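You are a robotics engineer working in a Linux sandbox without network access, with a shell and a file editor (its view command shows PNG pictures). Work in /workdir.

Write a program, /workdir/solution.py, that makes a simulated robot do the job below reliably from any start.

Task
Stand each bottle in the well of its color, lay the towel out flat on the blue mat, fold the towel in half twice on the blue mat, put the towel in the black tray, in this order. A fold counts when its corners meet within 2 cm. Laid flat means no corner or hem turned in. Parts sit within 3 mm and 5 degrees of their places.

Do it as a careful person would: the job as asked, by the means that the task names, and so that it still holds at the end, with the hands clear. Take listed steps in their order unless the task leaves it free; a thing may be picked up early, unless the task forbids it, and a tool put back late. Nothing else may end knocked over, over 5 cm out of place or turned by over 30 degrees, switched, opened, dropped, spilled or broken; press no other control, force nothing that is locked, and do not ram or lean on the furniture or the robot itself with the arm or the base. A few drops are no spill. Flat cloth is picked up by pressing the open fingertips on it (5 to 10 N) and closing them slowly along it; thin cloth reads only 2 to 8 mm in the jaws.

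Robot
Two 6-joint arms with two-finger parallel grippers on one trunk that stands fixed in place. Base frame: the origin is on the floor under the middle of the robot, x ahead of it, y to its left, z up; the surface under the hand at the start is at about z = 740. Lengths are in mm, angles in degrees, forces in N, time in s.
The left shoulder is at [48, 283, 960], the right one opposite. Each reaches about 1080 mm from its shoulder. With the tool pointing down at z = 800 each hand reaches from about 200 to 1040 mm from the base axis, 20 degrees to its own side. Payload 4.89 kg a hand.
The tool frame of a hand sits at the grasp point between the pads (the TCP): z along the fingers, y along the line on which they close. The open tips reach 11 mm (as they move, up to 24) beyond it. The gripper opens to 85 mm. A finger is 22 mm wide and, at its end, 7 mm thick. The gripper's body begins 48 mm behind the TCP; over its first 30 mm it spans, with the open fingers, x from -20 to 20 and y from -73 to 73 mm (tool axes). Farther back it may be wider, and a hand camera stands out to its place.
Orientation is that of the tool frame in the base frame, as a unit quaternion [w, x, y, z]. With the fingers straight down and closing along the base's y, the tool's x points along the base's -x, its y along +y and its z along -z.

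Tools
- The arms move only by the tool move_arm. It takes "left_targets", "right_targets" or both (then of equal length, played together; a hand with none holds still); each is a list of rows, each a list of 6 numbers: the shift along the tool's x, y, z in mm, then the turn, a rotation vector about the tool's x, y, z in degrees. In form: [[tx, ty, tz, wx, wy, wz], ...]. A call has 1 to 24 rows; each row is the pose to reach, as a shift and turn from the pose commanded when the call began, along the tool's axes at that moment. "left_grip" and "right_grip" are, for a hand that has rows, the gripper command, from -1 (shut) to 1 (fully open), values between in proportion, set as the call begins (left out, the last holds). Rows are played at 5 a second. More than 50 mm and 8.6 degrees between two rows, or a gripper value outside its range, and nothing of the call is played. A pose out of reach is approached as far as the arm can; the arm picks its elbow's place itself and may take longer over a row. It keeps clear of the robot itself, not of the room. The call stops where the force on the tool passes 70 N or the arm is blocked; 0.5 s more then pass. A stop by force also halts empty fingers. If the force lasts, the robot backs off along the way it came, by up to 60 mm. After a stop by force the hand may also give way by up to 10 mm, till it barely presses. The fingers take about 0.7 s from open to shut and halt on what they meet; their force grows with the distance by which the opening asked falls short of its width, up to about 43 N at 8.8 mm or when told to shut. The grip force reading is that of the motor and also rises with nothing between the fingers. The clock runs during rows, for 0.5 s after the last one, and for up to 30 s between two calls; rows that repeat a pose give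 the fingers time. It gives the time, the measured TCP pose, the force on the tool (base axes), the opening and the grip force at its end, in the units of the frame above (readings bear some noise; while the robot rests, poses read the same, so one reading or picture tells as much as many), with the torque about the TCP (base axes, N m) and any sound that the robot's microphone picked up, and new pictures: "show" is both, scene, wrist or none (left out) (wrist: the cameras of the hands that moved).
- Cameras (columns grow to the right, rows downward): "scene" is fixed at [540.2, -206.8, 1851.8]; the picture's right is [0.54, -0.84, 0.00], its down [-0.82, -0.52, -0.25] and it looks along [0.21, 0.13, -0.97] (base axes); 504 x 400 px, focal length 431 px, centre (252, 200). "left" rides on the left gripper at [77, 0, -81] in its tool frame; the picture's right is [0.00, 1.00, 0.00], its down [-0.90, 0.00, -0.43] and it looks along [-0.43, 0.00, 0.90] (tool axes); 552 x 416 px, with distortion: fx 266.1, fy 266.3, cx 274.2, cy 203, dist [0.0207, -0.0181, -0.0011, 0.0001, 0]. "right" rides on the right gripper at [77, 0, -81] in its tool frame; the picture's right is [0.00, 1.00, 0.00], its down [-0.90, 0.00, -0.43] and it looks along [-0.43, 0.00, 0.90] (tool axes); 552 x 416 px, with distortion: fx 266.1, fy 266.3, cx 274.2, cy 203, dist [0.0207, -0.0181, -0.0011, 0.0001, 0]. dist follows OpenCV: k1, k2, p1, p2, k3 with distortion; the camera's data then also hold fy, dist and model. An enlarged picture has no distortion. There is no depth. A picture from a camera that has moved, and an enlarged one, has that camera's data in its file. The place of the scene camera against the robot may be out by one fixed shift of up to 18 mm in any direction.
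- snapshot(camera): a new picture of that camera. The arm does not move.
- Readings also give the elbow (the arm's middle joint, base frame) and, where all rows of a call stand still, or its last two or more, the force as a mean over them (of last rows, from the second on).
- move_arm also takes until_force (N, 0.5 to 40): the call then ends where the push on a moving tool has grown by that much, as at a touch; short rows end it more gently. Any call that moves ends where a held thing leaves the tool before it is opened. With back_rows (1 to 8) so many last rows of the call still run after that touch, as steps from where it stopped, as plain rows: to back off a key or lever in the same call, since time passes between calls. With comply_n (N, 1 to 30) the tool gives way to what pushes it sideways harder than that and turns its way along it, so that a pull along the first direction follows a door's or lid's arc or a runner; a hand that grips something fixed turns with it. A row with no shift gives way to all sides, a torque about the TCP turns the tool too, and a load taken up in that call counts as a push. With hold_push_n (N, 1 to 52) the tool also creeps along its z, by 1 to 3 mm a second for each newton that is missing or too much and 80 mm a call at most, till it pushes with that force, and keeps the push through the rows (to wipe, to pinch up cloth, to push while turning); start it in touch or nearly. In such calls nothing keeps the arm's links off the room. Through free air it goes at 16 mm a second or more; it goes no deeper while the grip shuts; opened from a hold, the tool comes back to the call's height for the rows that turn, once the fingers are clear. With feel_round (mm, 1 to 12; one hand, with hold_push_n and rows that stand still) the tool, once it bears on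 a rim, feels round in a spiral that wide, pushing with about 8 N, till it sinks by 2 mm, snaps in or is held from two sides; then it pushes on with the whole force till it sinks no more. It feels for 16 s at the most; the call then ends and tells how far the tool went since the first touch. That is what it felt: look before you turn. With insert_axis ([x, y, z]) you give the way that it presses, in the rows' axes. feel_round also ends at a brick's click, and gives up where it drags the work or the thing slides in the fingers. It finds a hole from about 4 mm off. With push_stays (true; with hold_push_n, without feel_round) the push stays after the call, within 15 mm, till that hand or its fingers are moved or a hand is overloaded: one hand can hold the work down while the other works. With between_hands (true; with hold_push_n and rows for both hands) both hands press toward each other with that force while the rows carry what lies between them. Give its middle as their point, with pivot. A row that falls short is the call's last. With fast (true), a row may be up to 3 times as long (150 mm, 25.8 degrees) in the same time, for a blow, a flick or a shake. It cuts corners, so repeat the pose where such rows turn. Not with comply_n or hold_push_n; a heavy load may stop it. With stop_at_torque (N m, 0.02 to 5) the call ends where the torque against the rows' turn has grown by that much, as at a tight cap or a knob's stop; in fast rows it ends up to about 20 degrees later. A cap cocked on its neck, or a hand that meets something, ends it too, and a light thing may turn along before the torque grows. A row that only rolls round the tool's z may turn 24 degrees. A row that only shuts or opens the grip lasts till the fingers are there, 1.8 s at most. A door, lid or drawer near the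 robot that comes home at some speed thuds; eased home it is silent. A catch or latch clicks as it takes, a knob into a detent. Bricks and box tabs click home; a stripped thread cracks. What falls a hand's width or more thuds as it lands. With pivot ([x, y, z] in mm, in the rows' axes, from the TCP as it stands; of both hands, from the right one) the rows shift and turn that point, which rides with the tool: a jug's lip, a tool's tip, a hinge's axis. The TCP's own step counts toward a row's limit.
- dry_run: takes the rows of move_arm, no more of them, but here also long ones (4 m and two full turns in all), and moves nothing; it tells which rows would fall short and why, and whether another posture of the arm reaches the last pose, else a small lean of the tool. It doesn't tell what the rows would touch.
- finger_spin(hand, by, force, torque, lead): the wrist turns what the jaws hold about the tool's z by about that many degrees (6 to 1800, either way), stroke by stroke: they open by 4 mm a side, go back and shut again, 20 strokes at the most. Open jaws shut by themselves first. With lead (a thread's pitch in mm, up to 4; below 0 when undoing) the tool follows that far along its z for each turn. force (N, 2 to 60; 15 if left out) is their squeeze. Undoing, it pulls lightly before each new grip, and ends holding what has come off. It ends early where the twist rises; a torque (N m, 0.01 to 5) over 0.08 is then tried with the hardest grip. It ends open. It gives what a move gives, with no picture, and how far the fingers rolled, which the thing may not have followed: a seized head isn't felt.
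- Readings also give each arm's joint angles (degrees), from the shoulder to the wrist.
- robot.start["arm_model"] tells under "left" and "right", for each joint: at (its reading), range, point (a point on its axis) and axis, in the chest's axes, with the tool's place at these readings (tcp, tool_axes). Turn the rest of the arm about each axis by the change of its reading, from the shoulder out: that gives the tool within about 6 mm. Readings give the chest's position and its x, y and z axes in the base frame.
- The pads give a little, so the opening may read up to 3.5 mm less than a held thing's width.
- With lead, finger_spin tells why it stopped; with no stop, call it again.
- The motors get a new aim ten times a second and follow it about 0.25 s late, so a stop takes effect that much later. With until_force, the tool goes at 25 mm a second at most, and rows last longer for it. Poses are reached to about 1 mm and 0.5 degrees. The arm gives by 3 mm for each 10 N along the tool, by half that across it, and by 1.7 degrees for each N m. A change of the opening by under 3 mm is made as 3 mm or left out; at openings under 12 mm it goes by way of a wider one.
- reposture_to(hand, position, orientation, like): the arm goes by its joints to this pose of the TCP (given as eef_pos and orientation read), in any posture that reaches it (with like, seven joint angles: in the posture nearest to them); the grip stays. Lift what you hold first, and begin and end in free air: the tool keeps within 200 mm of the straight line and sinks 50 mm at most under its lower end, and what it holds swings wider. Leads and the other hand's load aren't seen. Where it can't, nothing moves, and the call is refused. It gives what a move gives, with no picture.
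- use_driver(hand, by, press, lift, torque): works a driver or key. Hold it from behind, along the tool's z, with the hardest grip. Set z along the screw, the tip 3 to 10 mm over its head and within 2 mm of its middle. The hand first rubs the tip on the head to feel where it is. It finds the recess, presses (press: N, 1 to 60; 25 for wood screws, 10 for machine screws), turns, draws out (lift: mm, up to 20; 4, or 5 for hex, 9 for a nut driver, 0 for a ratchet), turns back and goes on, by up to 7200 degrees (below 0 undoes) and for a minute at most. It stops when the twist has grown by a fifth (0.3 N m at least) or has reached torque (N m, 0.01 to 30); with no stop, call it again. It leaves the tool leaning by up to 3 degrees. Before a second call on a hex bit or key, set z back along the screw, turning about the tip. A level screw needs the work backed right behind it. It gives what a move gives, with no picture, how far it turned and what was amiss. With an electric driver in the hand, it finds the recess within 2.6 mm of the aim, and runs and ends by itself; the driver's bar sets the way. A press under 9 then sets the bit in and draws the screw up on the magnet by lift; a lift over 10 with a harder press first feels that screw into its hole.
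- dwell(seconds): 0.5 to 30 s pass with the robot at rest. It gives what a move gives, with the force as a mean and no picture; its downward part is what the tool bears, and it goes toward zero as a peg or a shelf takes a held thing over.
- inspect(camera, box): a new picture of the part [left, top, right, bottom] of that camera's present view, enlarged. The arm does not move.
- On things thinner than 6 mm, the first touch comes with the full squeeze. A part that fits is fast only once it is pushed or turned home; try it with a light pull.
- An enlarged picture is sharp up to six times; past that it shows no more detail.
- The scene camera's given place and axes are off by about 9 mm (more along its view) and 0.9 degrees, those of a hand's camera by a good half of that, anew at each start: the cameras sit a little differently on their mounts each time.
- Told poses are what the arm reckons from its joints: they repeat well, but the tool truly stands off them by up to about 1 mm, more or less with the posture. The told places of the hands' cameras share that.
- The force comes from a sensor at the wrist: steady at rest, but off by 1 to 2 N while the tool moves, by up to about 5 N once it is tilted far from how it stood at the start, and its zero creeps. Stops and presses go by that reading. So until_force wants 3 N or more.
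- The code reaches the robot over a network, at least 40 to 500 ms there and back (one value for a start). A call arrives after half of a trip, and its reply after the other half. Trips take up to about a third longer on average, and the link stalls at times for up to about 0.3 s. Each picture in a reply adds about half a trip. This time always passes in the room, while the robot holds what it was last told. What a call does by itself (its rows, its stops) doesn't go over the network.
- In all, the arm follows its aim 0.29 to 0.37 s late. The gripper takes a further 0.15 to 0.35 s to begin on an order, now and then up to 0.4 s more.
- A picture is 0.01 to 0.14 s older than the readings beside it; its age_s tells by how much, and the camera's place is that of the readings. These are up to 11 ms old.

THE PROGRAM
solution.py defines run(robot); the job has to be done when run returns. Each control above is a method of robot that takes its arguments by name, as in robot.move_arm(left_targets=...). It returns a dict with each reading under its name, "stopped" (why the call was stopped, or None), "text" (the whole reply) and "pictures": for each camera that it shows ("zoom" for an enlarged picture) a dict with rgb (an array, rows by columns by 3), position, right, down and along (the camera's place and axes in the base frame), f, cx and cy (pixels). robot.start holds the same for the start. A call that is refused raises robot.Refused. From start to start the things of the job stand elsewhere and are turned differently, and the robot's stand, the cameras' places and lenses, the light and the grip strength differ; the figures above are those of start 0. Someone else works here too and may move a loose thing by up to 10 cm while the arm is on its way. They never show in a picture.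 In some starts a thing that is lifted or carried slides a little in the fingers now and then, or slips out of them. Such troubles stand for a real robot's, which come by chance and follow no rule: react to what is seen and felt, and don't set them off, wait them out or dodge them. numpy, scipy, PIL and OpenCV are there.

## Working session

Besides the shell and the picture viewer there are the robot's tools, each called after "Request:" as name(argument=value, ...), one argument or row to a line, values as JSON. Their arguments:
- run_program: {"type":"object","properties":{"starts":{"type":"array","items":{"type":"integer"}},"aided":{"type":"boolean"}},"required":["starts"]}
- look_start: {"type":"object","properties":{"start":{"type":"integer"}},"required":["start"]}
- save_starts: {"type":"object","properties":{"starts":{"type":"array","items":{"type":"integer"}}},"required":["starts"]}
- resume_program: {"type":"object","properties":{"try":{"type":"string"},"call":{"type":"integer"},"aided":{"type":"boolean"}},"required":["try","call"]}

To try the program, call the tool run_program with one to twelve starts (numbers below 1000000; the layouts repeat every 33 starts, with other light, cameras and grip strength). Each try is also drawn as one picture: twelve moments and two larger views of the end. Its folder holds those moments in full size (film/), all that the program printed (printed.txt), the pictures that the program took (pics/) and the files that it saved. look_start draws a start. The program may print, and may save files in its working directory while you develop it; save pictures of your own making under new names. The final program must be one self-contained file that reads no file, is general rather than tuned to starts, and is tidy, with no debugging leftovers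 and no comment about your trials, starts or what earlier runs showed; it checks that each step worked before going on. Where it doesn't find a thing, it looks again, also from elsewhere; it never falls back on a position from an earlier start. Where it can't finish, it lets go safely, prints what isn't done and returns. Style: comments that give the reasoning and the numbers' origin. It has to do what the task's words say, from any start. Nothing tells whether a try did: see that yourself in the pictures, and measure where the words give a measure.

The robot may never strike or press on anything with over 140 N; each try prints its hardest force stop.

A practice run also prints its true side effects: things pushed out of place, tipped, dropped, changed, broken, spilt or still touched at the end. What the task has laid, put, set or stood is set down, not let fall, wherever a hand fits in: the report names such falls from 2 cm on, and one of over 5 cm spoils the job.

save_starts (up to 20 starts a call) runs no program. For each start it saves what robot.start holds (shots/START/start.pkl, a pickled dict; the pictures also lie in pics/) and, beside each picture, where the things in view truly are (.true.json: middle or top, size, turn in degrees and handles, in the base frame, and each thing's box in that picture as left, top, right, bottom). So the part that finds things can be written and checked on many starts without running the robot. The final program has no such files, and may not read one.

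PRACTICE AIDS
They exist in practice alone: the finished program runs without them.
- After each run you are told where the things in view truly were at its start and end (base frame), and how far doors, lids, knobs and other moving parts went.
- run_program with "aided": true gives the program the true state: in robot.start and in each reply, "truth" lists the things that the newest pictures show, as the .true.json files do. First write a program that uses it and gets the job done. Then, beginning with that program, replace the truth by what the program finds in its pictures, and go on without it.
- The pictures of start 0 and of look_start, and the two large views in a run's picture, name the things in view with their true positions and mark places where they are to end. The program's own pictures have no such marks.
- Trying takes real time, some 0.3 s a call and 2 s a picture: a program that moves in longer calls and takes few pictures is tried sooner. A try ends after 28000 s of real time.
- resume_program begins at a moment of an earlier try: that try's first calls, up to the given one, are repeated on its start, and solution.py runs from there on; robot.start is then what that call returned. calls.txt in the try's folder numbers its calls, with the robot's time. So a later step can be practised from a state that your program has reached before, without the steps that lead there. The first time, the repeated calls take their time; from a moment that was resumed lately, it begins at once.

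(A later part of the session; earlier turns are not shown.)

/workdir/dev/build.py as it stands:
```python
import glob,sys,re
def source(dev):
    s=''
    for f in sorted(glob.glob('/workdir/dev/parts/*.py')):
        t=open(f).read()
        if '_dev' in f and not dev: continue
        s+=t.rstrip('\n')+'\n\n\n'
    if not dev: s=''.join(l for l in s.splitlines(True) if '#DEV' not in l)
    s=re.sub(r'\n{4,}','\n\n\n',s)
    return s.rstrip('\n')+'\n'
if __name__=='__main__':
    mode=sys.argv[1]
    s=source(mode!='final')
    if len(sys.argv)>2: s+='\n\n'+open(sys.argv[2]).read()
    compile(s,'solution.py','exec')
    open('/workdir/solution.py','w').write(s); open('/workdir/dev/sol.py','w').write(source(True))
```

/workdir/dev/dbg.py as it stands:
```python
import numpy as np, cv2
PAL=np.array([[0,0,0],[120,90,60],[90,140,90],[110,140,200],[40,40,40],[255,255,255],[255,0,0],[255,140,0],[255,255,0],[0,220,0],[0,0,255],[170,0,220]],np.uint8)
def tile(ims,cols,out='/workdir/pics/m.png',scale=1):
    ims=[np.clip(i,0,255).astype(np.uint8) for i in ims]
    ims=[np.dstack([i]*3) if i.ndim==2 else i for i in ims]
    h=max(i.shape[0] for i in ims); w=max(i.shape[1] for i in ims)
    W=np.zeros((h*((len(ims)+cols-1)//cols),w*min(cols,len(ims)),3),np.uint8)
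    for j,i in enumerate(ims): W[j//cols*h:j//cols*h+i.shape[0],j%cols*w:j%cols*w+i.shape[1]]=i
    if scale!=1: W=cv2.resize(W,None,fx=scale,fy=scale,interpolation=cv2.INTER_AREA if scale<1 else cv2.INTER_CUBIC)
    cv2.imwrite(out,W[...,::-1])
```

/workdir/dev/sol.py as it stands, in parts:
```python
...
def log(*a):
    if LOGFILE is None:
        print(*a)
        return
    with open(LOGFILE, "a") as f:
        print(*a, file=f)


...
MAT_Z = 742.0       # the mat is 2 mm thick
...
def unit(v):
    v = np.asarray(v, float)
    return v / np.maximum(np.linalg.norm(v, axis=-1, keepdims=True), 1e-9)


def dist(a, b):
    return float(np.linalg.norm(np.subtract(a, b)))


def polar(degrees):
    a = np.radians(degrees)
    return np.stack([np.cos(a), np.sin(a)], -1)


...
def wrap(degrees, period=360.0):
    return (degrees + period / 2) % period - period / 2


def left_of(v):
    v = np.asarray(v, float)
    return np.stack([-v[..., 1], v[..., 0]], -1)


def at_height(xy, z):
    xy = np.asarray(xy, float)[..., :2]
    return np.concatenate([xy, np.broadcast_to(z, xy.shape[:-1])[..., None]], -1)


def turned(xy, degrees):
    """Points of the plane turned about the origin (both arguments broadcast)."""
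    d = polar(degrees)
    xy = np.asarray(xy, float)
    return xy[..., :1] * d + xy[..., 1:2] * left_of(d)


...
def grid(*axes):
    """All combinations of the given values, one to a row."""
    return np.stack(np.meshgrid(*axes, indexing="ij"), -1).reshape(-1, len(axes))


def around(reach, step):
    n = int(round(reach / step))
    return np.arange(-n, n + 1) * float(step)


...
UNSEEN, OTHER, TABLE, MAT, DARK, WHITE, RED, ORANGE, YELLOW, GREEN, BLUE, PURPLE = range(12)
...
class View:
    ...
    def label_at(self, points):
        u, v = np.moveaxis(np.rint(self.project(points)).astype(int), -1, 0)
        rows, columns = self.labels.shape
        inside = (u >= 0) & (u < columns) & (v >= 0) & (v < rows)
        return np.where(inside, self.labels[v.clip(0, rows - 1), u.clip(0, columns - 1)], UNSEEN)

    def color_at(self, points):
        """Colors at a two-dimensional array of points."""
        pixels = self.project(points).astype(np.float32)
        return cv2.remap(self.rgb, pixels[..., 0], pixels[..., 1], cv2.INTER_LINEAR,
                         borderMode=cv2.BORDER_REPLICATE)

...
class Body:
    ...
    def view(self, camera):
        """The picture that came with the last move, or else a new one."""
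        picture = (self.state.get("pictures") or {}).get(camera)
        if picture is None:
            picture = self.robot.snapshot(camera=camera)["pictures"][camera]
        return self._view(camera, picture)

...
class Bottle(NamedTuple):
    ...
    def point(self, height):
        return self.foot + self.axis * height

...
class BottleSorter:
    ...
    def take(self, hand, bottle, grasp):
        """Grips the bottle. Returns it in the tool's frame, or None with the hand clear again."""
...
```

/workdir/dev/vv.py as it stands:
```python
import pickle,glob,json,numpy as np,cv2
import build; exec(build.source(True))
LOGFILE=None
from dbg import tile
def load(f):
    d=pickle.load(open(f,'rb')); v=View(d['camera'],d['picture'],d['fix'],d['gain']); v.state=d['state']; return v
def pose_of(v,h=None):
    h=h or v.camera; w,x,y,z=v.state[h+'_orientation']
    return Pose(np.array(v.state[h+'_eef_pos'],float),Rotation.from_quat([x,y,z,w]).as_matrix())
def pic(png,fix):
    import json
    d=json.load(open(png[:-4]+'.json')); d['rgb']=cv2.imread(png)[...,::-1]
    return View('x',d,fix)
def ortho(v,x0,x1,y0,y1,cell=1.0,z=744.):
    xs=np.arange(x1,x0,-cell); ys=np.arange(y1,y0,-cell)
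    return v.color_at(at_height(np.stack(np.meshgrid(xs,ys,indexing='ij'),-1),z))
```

View /workdir/pics/m.png

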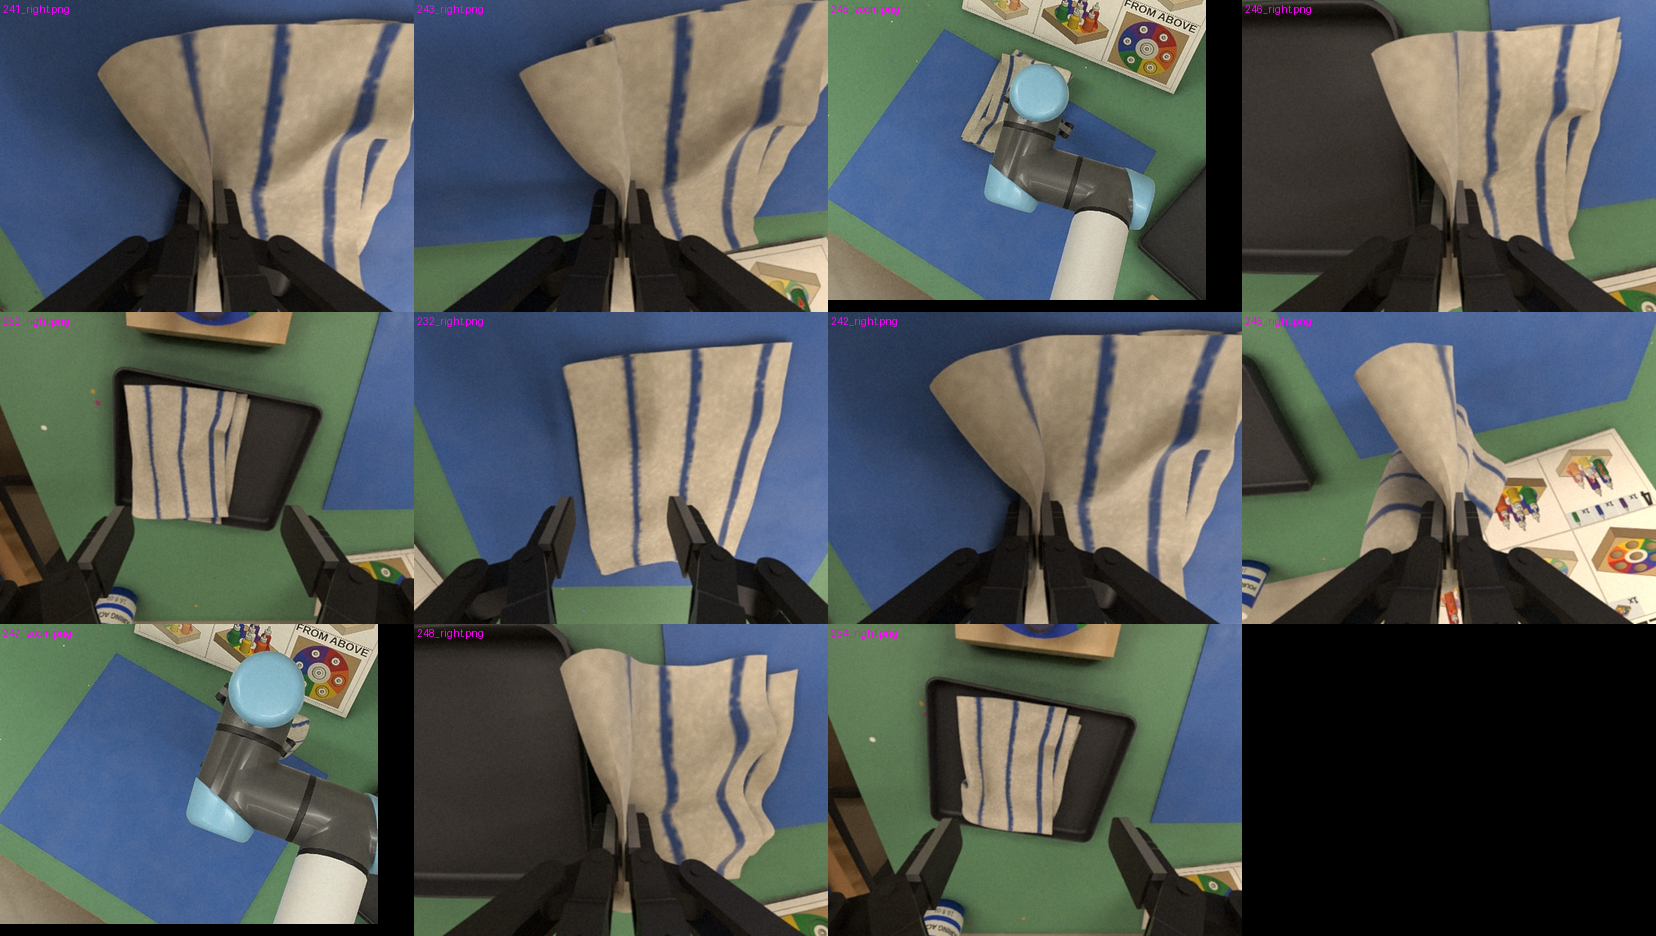

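```bash
cd /workdir/dev; cat > parts/35_cloth_vision.py <<'E'
# ---------------------------------------------------------------- seeing the towel

TOWEL_SIZE = np.array([296.0, 396.0])   # measured lying flat; the stripes run the long way
LAYER = 1.2                             # thickness of the cloth, by feel
STRIPE_INSET = 13.0                     # of the outer stripes from the long hems; the next is 45 mm on


def is_cloth(rgb):
    """The towel's ground is beige. Its red is 1.06 of its green, the mat's and the table's 0.7:
    the limit lies half way, so that it marks a blurred edge in its middle."""
    red, green, blue = np.moveaxis(rgb, -1, 0)
    return (red > 0.92 * green) & (red > 1.04 * blue + 2) & (red > 48) & (red < 1.25 * green) & (red < 1.6 * blue)


def disc(diameter):
    n = 2 * int(diameter / 2) + 1
    return cv2.getStructuringElement(cv2.MORPH_ELLIPSE, (n, n))


def cross(a, b):
    return (left_of(a) * b).sum(-1)


class Corner(NamedTuple):
    point: np.ndarray
    inward: np.ndarray      # halves its angle
    hem: np.ndarray         # along the side that has a stripe beside it: the long hem
    angle: float
    score: float            # 1 if it looks like one of the towel's own corners, 0 if not at all


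class Outline:
    """The towel as one view shows it from above, on a grid of millimetres from `low` to `high`.
    `allowed` tells where it can lie: the floor, the caddy and the card are beige too."""

    def __init__(self, view, low, high, allowed, z=MAT_Z + 2 * LAYER):
        self.view, self.low, self.z = view, np.floor(low), z
        xy = np.stack(np.meshgrid(*[np.arange(a, b) for a, b in zip(self.low, high)]), -1)
        colors = view.color_at(at_height(xy, z))
        usable = allowed(xy) & (view.label_at(at_height(xy, z)) != UNSEEN)
        self.beige = is_cloth(colors) & usable
        # The stripes are as blue as the mat and 6 mm wide: closing the gaps takes them in.
        filled = cv2.morphologyEx(self.beige.astype(np.uint8), cv2.MORPH_OPEN, disc(3))
        filled = cv2.morphologyEx(filled, cv2.MORPH_CLOSE, disc(15))
        count, parts = cv2.connectedComponents(filled)
        stripes = np.bincount(parts[colors[..., 2] > 1.15 * colors[..., 0]], minlength=count)
        stripes[0] = 0
        self.points, self.corners, self.area = np.zeros((0, 2)), [], 0.0
        if stripes.max() > 150:
            contour = max(cv2.findContours((parts == stripes.argmax()).astype(np.uint8), cv2.RETR_EXTERNAL,
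                                           cv2.CHAIN_APPROX_NONE)[0], key=len)
            self._trace(contour[:, 0].astype(float) + self.low)

    def _trace(self, points):
        """Spaces the outline's points evenly, anticlockwise, and finds its corners."""
        points = sum(np.roll(points, k, 0) for k in range(-2, 3)) / 5
        signed = cross(points, np.roll(points, -1, 0)).sum() / 2
        points = points if signed > 0 else points[::-1]
        lengths = np.r_[0, np.cumsum(np.linalg.norm(np.diff(points, axis=0), axis=1))]
        points = np.stack([np.interp(np.arange(lengths[-1]), lengths, c) for c in points.T], 1)
        self.normals = -left_of(unit(np.roll(points, -4, 0) - np.roll(points, 4, 0)))
        self.points, self.area = points + 0.5 * self.normals, abs(signed) + len(points) / 2
        self.centre = (points.min(0) + points.max(0)) / 2
        ahead, behind = unit(np.roll(points, -24, 0) - points), unit(np.roll(points, 24, 0) - points)
        angles = np.degrees(np.arctan2(cross(ahead, behind), (ahead * behind).sum(1))) % 360
        sharpest = np.min([np.roll(angles, k) for k in range(-22, 23)], 0)
        self.corners = [self._corner(i) for i in np.flatnonzero((angles == sharpest) & (angles < 140))]

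    def _corner(self, index):
        tip = self.points[index]
        sides = [self.points.take(index + way * np.arange(5, 36), 0, mode="wrap") for way in (1, -1)]
        a, b = (unit(side[-12:].mean(0) - side[:12].mean(0)) for side in sides)
        angle = np.degrees(np.arctan2(cross(a, b), a @ b)) % 360
        if not 30 < angle < 150:
            return Corner(tip, unit(sides[0][-1] + sides[1][-1] - 2 * tip), a, angle, 0.0)
        meeting = sides[0].mean(0) + a * cross(sides[1].mean(0) - sides[0].mean(0), b) / cross(a, b)
        blunt = dist(meeting, tip)
        score, hem, _ = max((self._striped(meeting, a, b), a, 0), (self._striped(meeting, b, a), b, 1), key=lambda s: s[0])
        score *= np.interp(abs(angle - 90), [15, 45], [1, 0.3]) * np.interp(blunt, [5, 14], [1, 0.3])
        return Corner(meeting if blunt < 6 else tip, unit(a + b), hem, angle, float(score))

    def _striped(self, corner, hem, other):
        """How well the cloth shows a stripe at its proper distance from this side of a corner."""
        inward = left_of(hem) * np.sign(cross(hem, other))

        def beige(insets):
            spots = grid(np.arange(7, 42, 2), insets)
            start = corner + other * (spots[:, 1:] / abs(cross(hem, other)))
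            u, v = np.rint(start + hem * spots[:, :1] - self.low).astype(int).T
            return self.beige[v.clip(0, len(self.beige) - 1), u.clip(0, self.beige.shape[1] - 1)].mean()

        return max(beige([inset - 7]) * (1 - beige([inset])) * beige([inset + 9, inset + 18])
                   for inset in STRIPE_INSET + around(3, 1))

    def __bool__(self):
        return self.area > 2500

    def open_share(self):
        """Share of the outline that borders on the bare table or mat, and not on something in the way."""
        labels = [self.view.label_at(at_height(self.points + self.normals * out, self.z)) for out in (5, 12)]
        return float(np.isin(labels, (TABLE, MAT)).any(0).mean())

    def extreme(self, direction):
        return self.points[np.argmax(self.points @ direction)]

    def corner_near(self, point, within):
        near = [corner for corner in self.corners if dist(corner.point, point) < within]
        return min(near, key=lambda corner: dist(corner.point, point) - 15 * corner.score, default=None)

    def covers(self, point):
        return cv2.pointPolygonTest(self.points.astype(np.float32), tuple(map(float, point[:2])), True)

    def box(self):
        """The smallest rectangle round it: pose (x, y, turn within 45 degrees) and size."""
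        turn = wrap(cv2.minAreaRect(self.points.astype(np.float32))[2], 90)
        points = turned(self.points, -turn)
        return np.r_[turned((points.min(0) + points.max(0)) / 2, turn), turn], np.ptp(points, axis=0)

    def four_corners(self):
        """Near right, far right, far left, near left; those that are blunt score nothing."""
        found = []
        for outward in polar(self.box()[0][2] + np.array([-135, -45, 45, 135])):
            tip = self.extreme(outward)
            found.append(self.corner_near(tip, 12) or Corner(tip, -outward, left_of(outward), 180.0, 0.0))
        return found

    def side_at(self, point, outward, half_length=10.0):
        """Where the outline crosses the line through `point` in the direction `outward`."""
        offsets = self.points - point
        near = (np.abs(cross(outward, offsets)) < half_length) & (self.normals @ outward > 0.3)
        return point + outward * np.median(offsets[near] @ outward) if near.any() else None


def strip_of(view, middle, outward, along, across, z):
    """Colors of a straight strip of the table: one row for each offset in `along` the edge
    through `middle`, one column for each offset in `across` it, outward."""
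    xy = middle + along[:, None, None] * left_of(outward) + across[None, :, None] * outward
    return view.color_at(at_height(xy, z))


def hem_offset(view, middle, outward, half_length, reach=25.0, z=MAT_Z + LAYER):
    """How far outward of `middle` the cloth ends, or None if no straight edge shows there."""
    along, across = around(half_length, 1.0), around(reach, 0.25)
    cloth = is_cloth(strip_of(view, middle, outward, along, across, z))
    share = cloth.mean(0)
    if share[:8].mean() < 0.6 or share[-8:].mean() > 0.2:
        return None
    return float(across[np.flatnonzero(share > 0.5 * share[:8].mean())[-1]])


def ledge(view, hem, outward, half_length, reach=24.0):
    """Width of the bare strip between a hem and the edge of a layer that lies on it, or 0. Seen
    from outside, that edge shows as a step from its dark side to its lit top."""
    across = -np.arange(1.0, reach, 0.25)
    colors = strip_of(view, hem, outward, around(half_length, 1.0), across, MAT_Z + 2 * LAYER)
    light = cv2.GaussianBlur(np.log(colors[..., 0] + 10), (0, 0), 1.5)
    steps = np.median(light[:, 6:] - light[:, :-6], axis=0)
    log("ledge", np.round(steps[6:].max(), 3), -across[9 + steps[6:].argmax()], np.round(np.sort(steps[6:])[-12], 3))  #DEV
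    return float(-across[9 + steps[6:].argmax()]) if steps[6:].max() > 0.12 else 0.0
E
cat >> vv.py <<'E'
def draw(o,low,high,true=None,cell=1.5,text=None):
    im=np.clip(ortho(o.view,low[0],high[0],low[1],high[1],cell,o.z),0,255).astype(np.uint8).copy()
    px=lambda p:(int(round((high[1]-p[1])/cell)),int(round((high[0]-p[0])/cell)))
    for p in o.points[::4]: cv2.circle(im,px(p),0,(255,255,255),-1)
    for c in o.corners:
        col=(255,0,0) if c.score>0.5 else (255,200,0)
        cv2.line(im,px(c.point),px(c.point+25*c.inward),col,1); 
        if c.score>0.3: cv2.line(im,px(c.point),px(c.point+40*c.hem),(255,0,255),1)
        cv2.putText(im,f'{c.score:.1f}',tuple(np.add(px(c.point-16*c.inward),(-10,4))),0,0.4,col,1)
    if true is not None:
        for p in true: cv2.circle(im,px(p),3,(0,255,255),1)
    if text: cv2.putText(im,text,(3,12),0,0.42,(255,255,255),1)
    return im
E
python3 - <<'E'
from vv import *
import time
ims=[]
for f in ['010_start0/v002','010_start0/v003','011_start0/v008','012_start0/v008','013_start0/v004','014_start0/v002','015_start0/v006','032_start0/v008','010_start0/v011','014_start0/v008','013_start0/v005','011_start0/v006']:
    v=load(f'../runs/{f}.pkl')
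    low,high=np.array([590,-290.]),np.array([1030,270.])
    t=time.time(); o=Outline(v,low,high,lambda xy:xy[...,0]>590)
    tr=[t['own_corners'] for t in v.state.get('truth') or [] if t['name']=='towel']
    print(f,round(time.time()-t,2),round(o.area/296/396,3),round(o.open_share(),2),o.box(),[np.round(c.point).tolist() for c in o.four_corners()], tr and np.array(tr[0])[:,:2].astype(int).tolist())
    ims.append(draw(o,low,high,tr[0] if tr else None))
tile(ims,4)
E
```

```text
010_start0/v002 0.04 0.438 0.96 (array([790.8,  22.8, -12.5]), array([169.2, 413.1])) [[675.0, -124.0], [826.0, -195.0], [776.0, 242.0], [776.0, 242.0]] [[775, -102], [819, -197], [757, 18], [773, 244]]
010_start0/v003 0.05 0.46 0.91 (array([787.4,   8.2, -12.9]), array([174.9, 392.3])) [[674.0, -129.0], [829.0, -201.0], [813.0, 204.0], [746.0, 173.0]] [[775, -102], [819, -197], [757, 18], [773, 244]]
011_start0/v008 0.04 0.497 1.0 (array([753.2, -20.3,   0. ]), array([224.3, 443.8])) [[643.0, -245.0], [864.0, -87.0], [866.0, 61.0], [642.0, 191.0]] [[868, -89], [644, -243], [869, 63], [639, 191]]
012_start0/v008 0.04 0.637 1.0 (array([768.7, -23.2,  -0.9]), array([238.8, 378.3])) [[659.0, -194.0], [878.0, -213.0], [846.0, 149.0], [682.0, 165.0]] [[877, -216], [674, -207], [701, 165], [846, 154]]
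013_start0/v004 0.03 0.85 1.0 (array([783. , -24.7,   0.9]), array([294.5, 390.1])) [[664.0, -221.0], [935.0, -199.0], [930.0, 168.0], [650.0, 166.0]] [[663, -224], [935, -202], [929, 167], [651, 170]]
014_start0/v002 0.04 0.957 1.0 (array([798.3, -20.7,   1.4]), array([302. , 392.3])) [[662.0, -219.0], [954.0, -212.0], [946.0, 179.0], [652.0, 165.0]] [[662, -222], [954, -215], [946, 179], [652, 169]]
015_start0/v006 0.04 0.494 1.0 (array([798.5,  58.2,  -0.2]), array([298.7, 199.5])) [[650.0, -36.0], [946.0, -37.0], [945.0, 154.0], [650.0, 157.0]] [[650, -39], [947, -42], [949, -41], [653, -38]]
032_start0/v008 0.04 0.275 0.96 (array([814. ,  62.9,   0. ]), array([171. , 208.8])) [[740.0, -41.0], [899.0, -33.0], [897.0, 150.0], [731.0, 153.0]] [[740, -41], [752, -29], [747, -25], [741, -41]]
010_start0/v011 0.03 0.418 1.0 (array([805.4,  76.4,  23.3]), array([231.2, 341.9])) [[813.0, -108.0], [899.0, 16.0], [888.0, 183.0], [635.0, 180.0]] [[814, 29], [812, -111], [834, 143], [633, 180]]
014_start0/v008 0.04 0.289 1.0 (array([785.6, -87.3,   7.6]), array([305. , 125.4])) [[645.0, -152.0], [930.0, -122.0], [932.0, -8.0], [640.0, -51.0]] [[636, -130], [932, -124], [930, -7], [638, -47]]
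013_start0/v005 0.04 0.835 0.77 (array([788. , -24.1,   0.7]), array([285.3, 390.1])) [[664.0, -220.0], [936.0, -197.0], [927.0, 164.0], [651.0, 167.0]] [[663, -224], [935, -202], [929, 167], [651, 170]]
011_start0/v006 0.03 0.44 0.89 (array([759.5,   6.2,   0.4]), array([212., 354.])) [[655.0, -148.0], [865.0, -87.0], [866.0, 62.0], [655.0, 182.0]] [[868, -89], [657, -243], [869, 63], [660, 199]]
```

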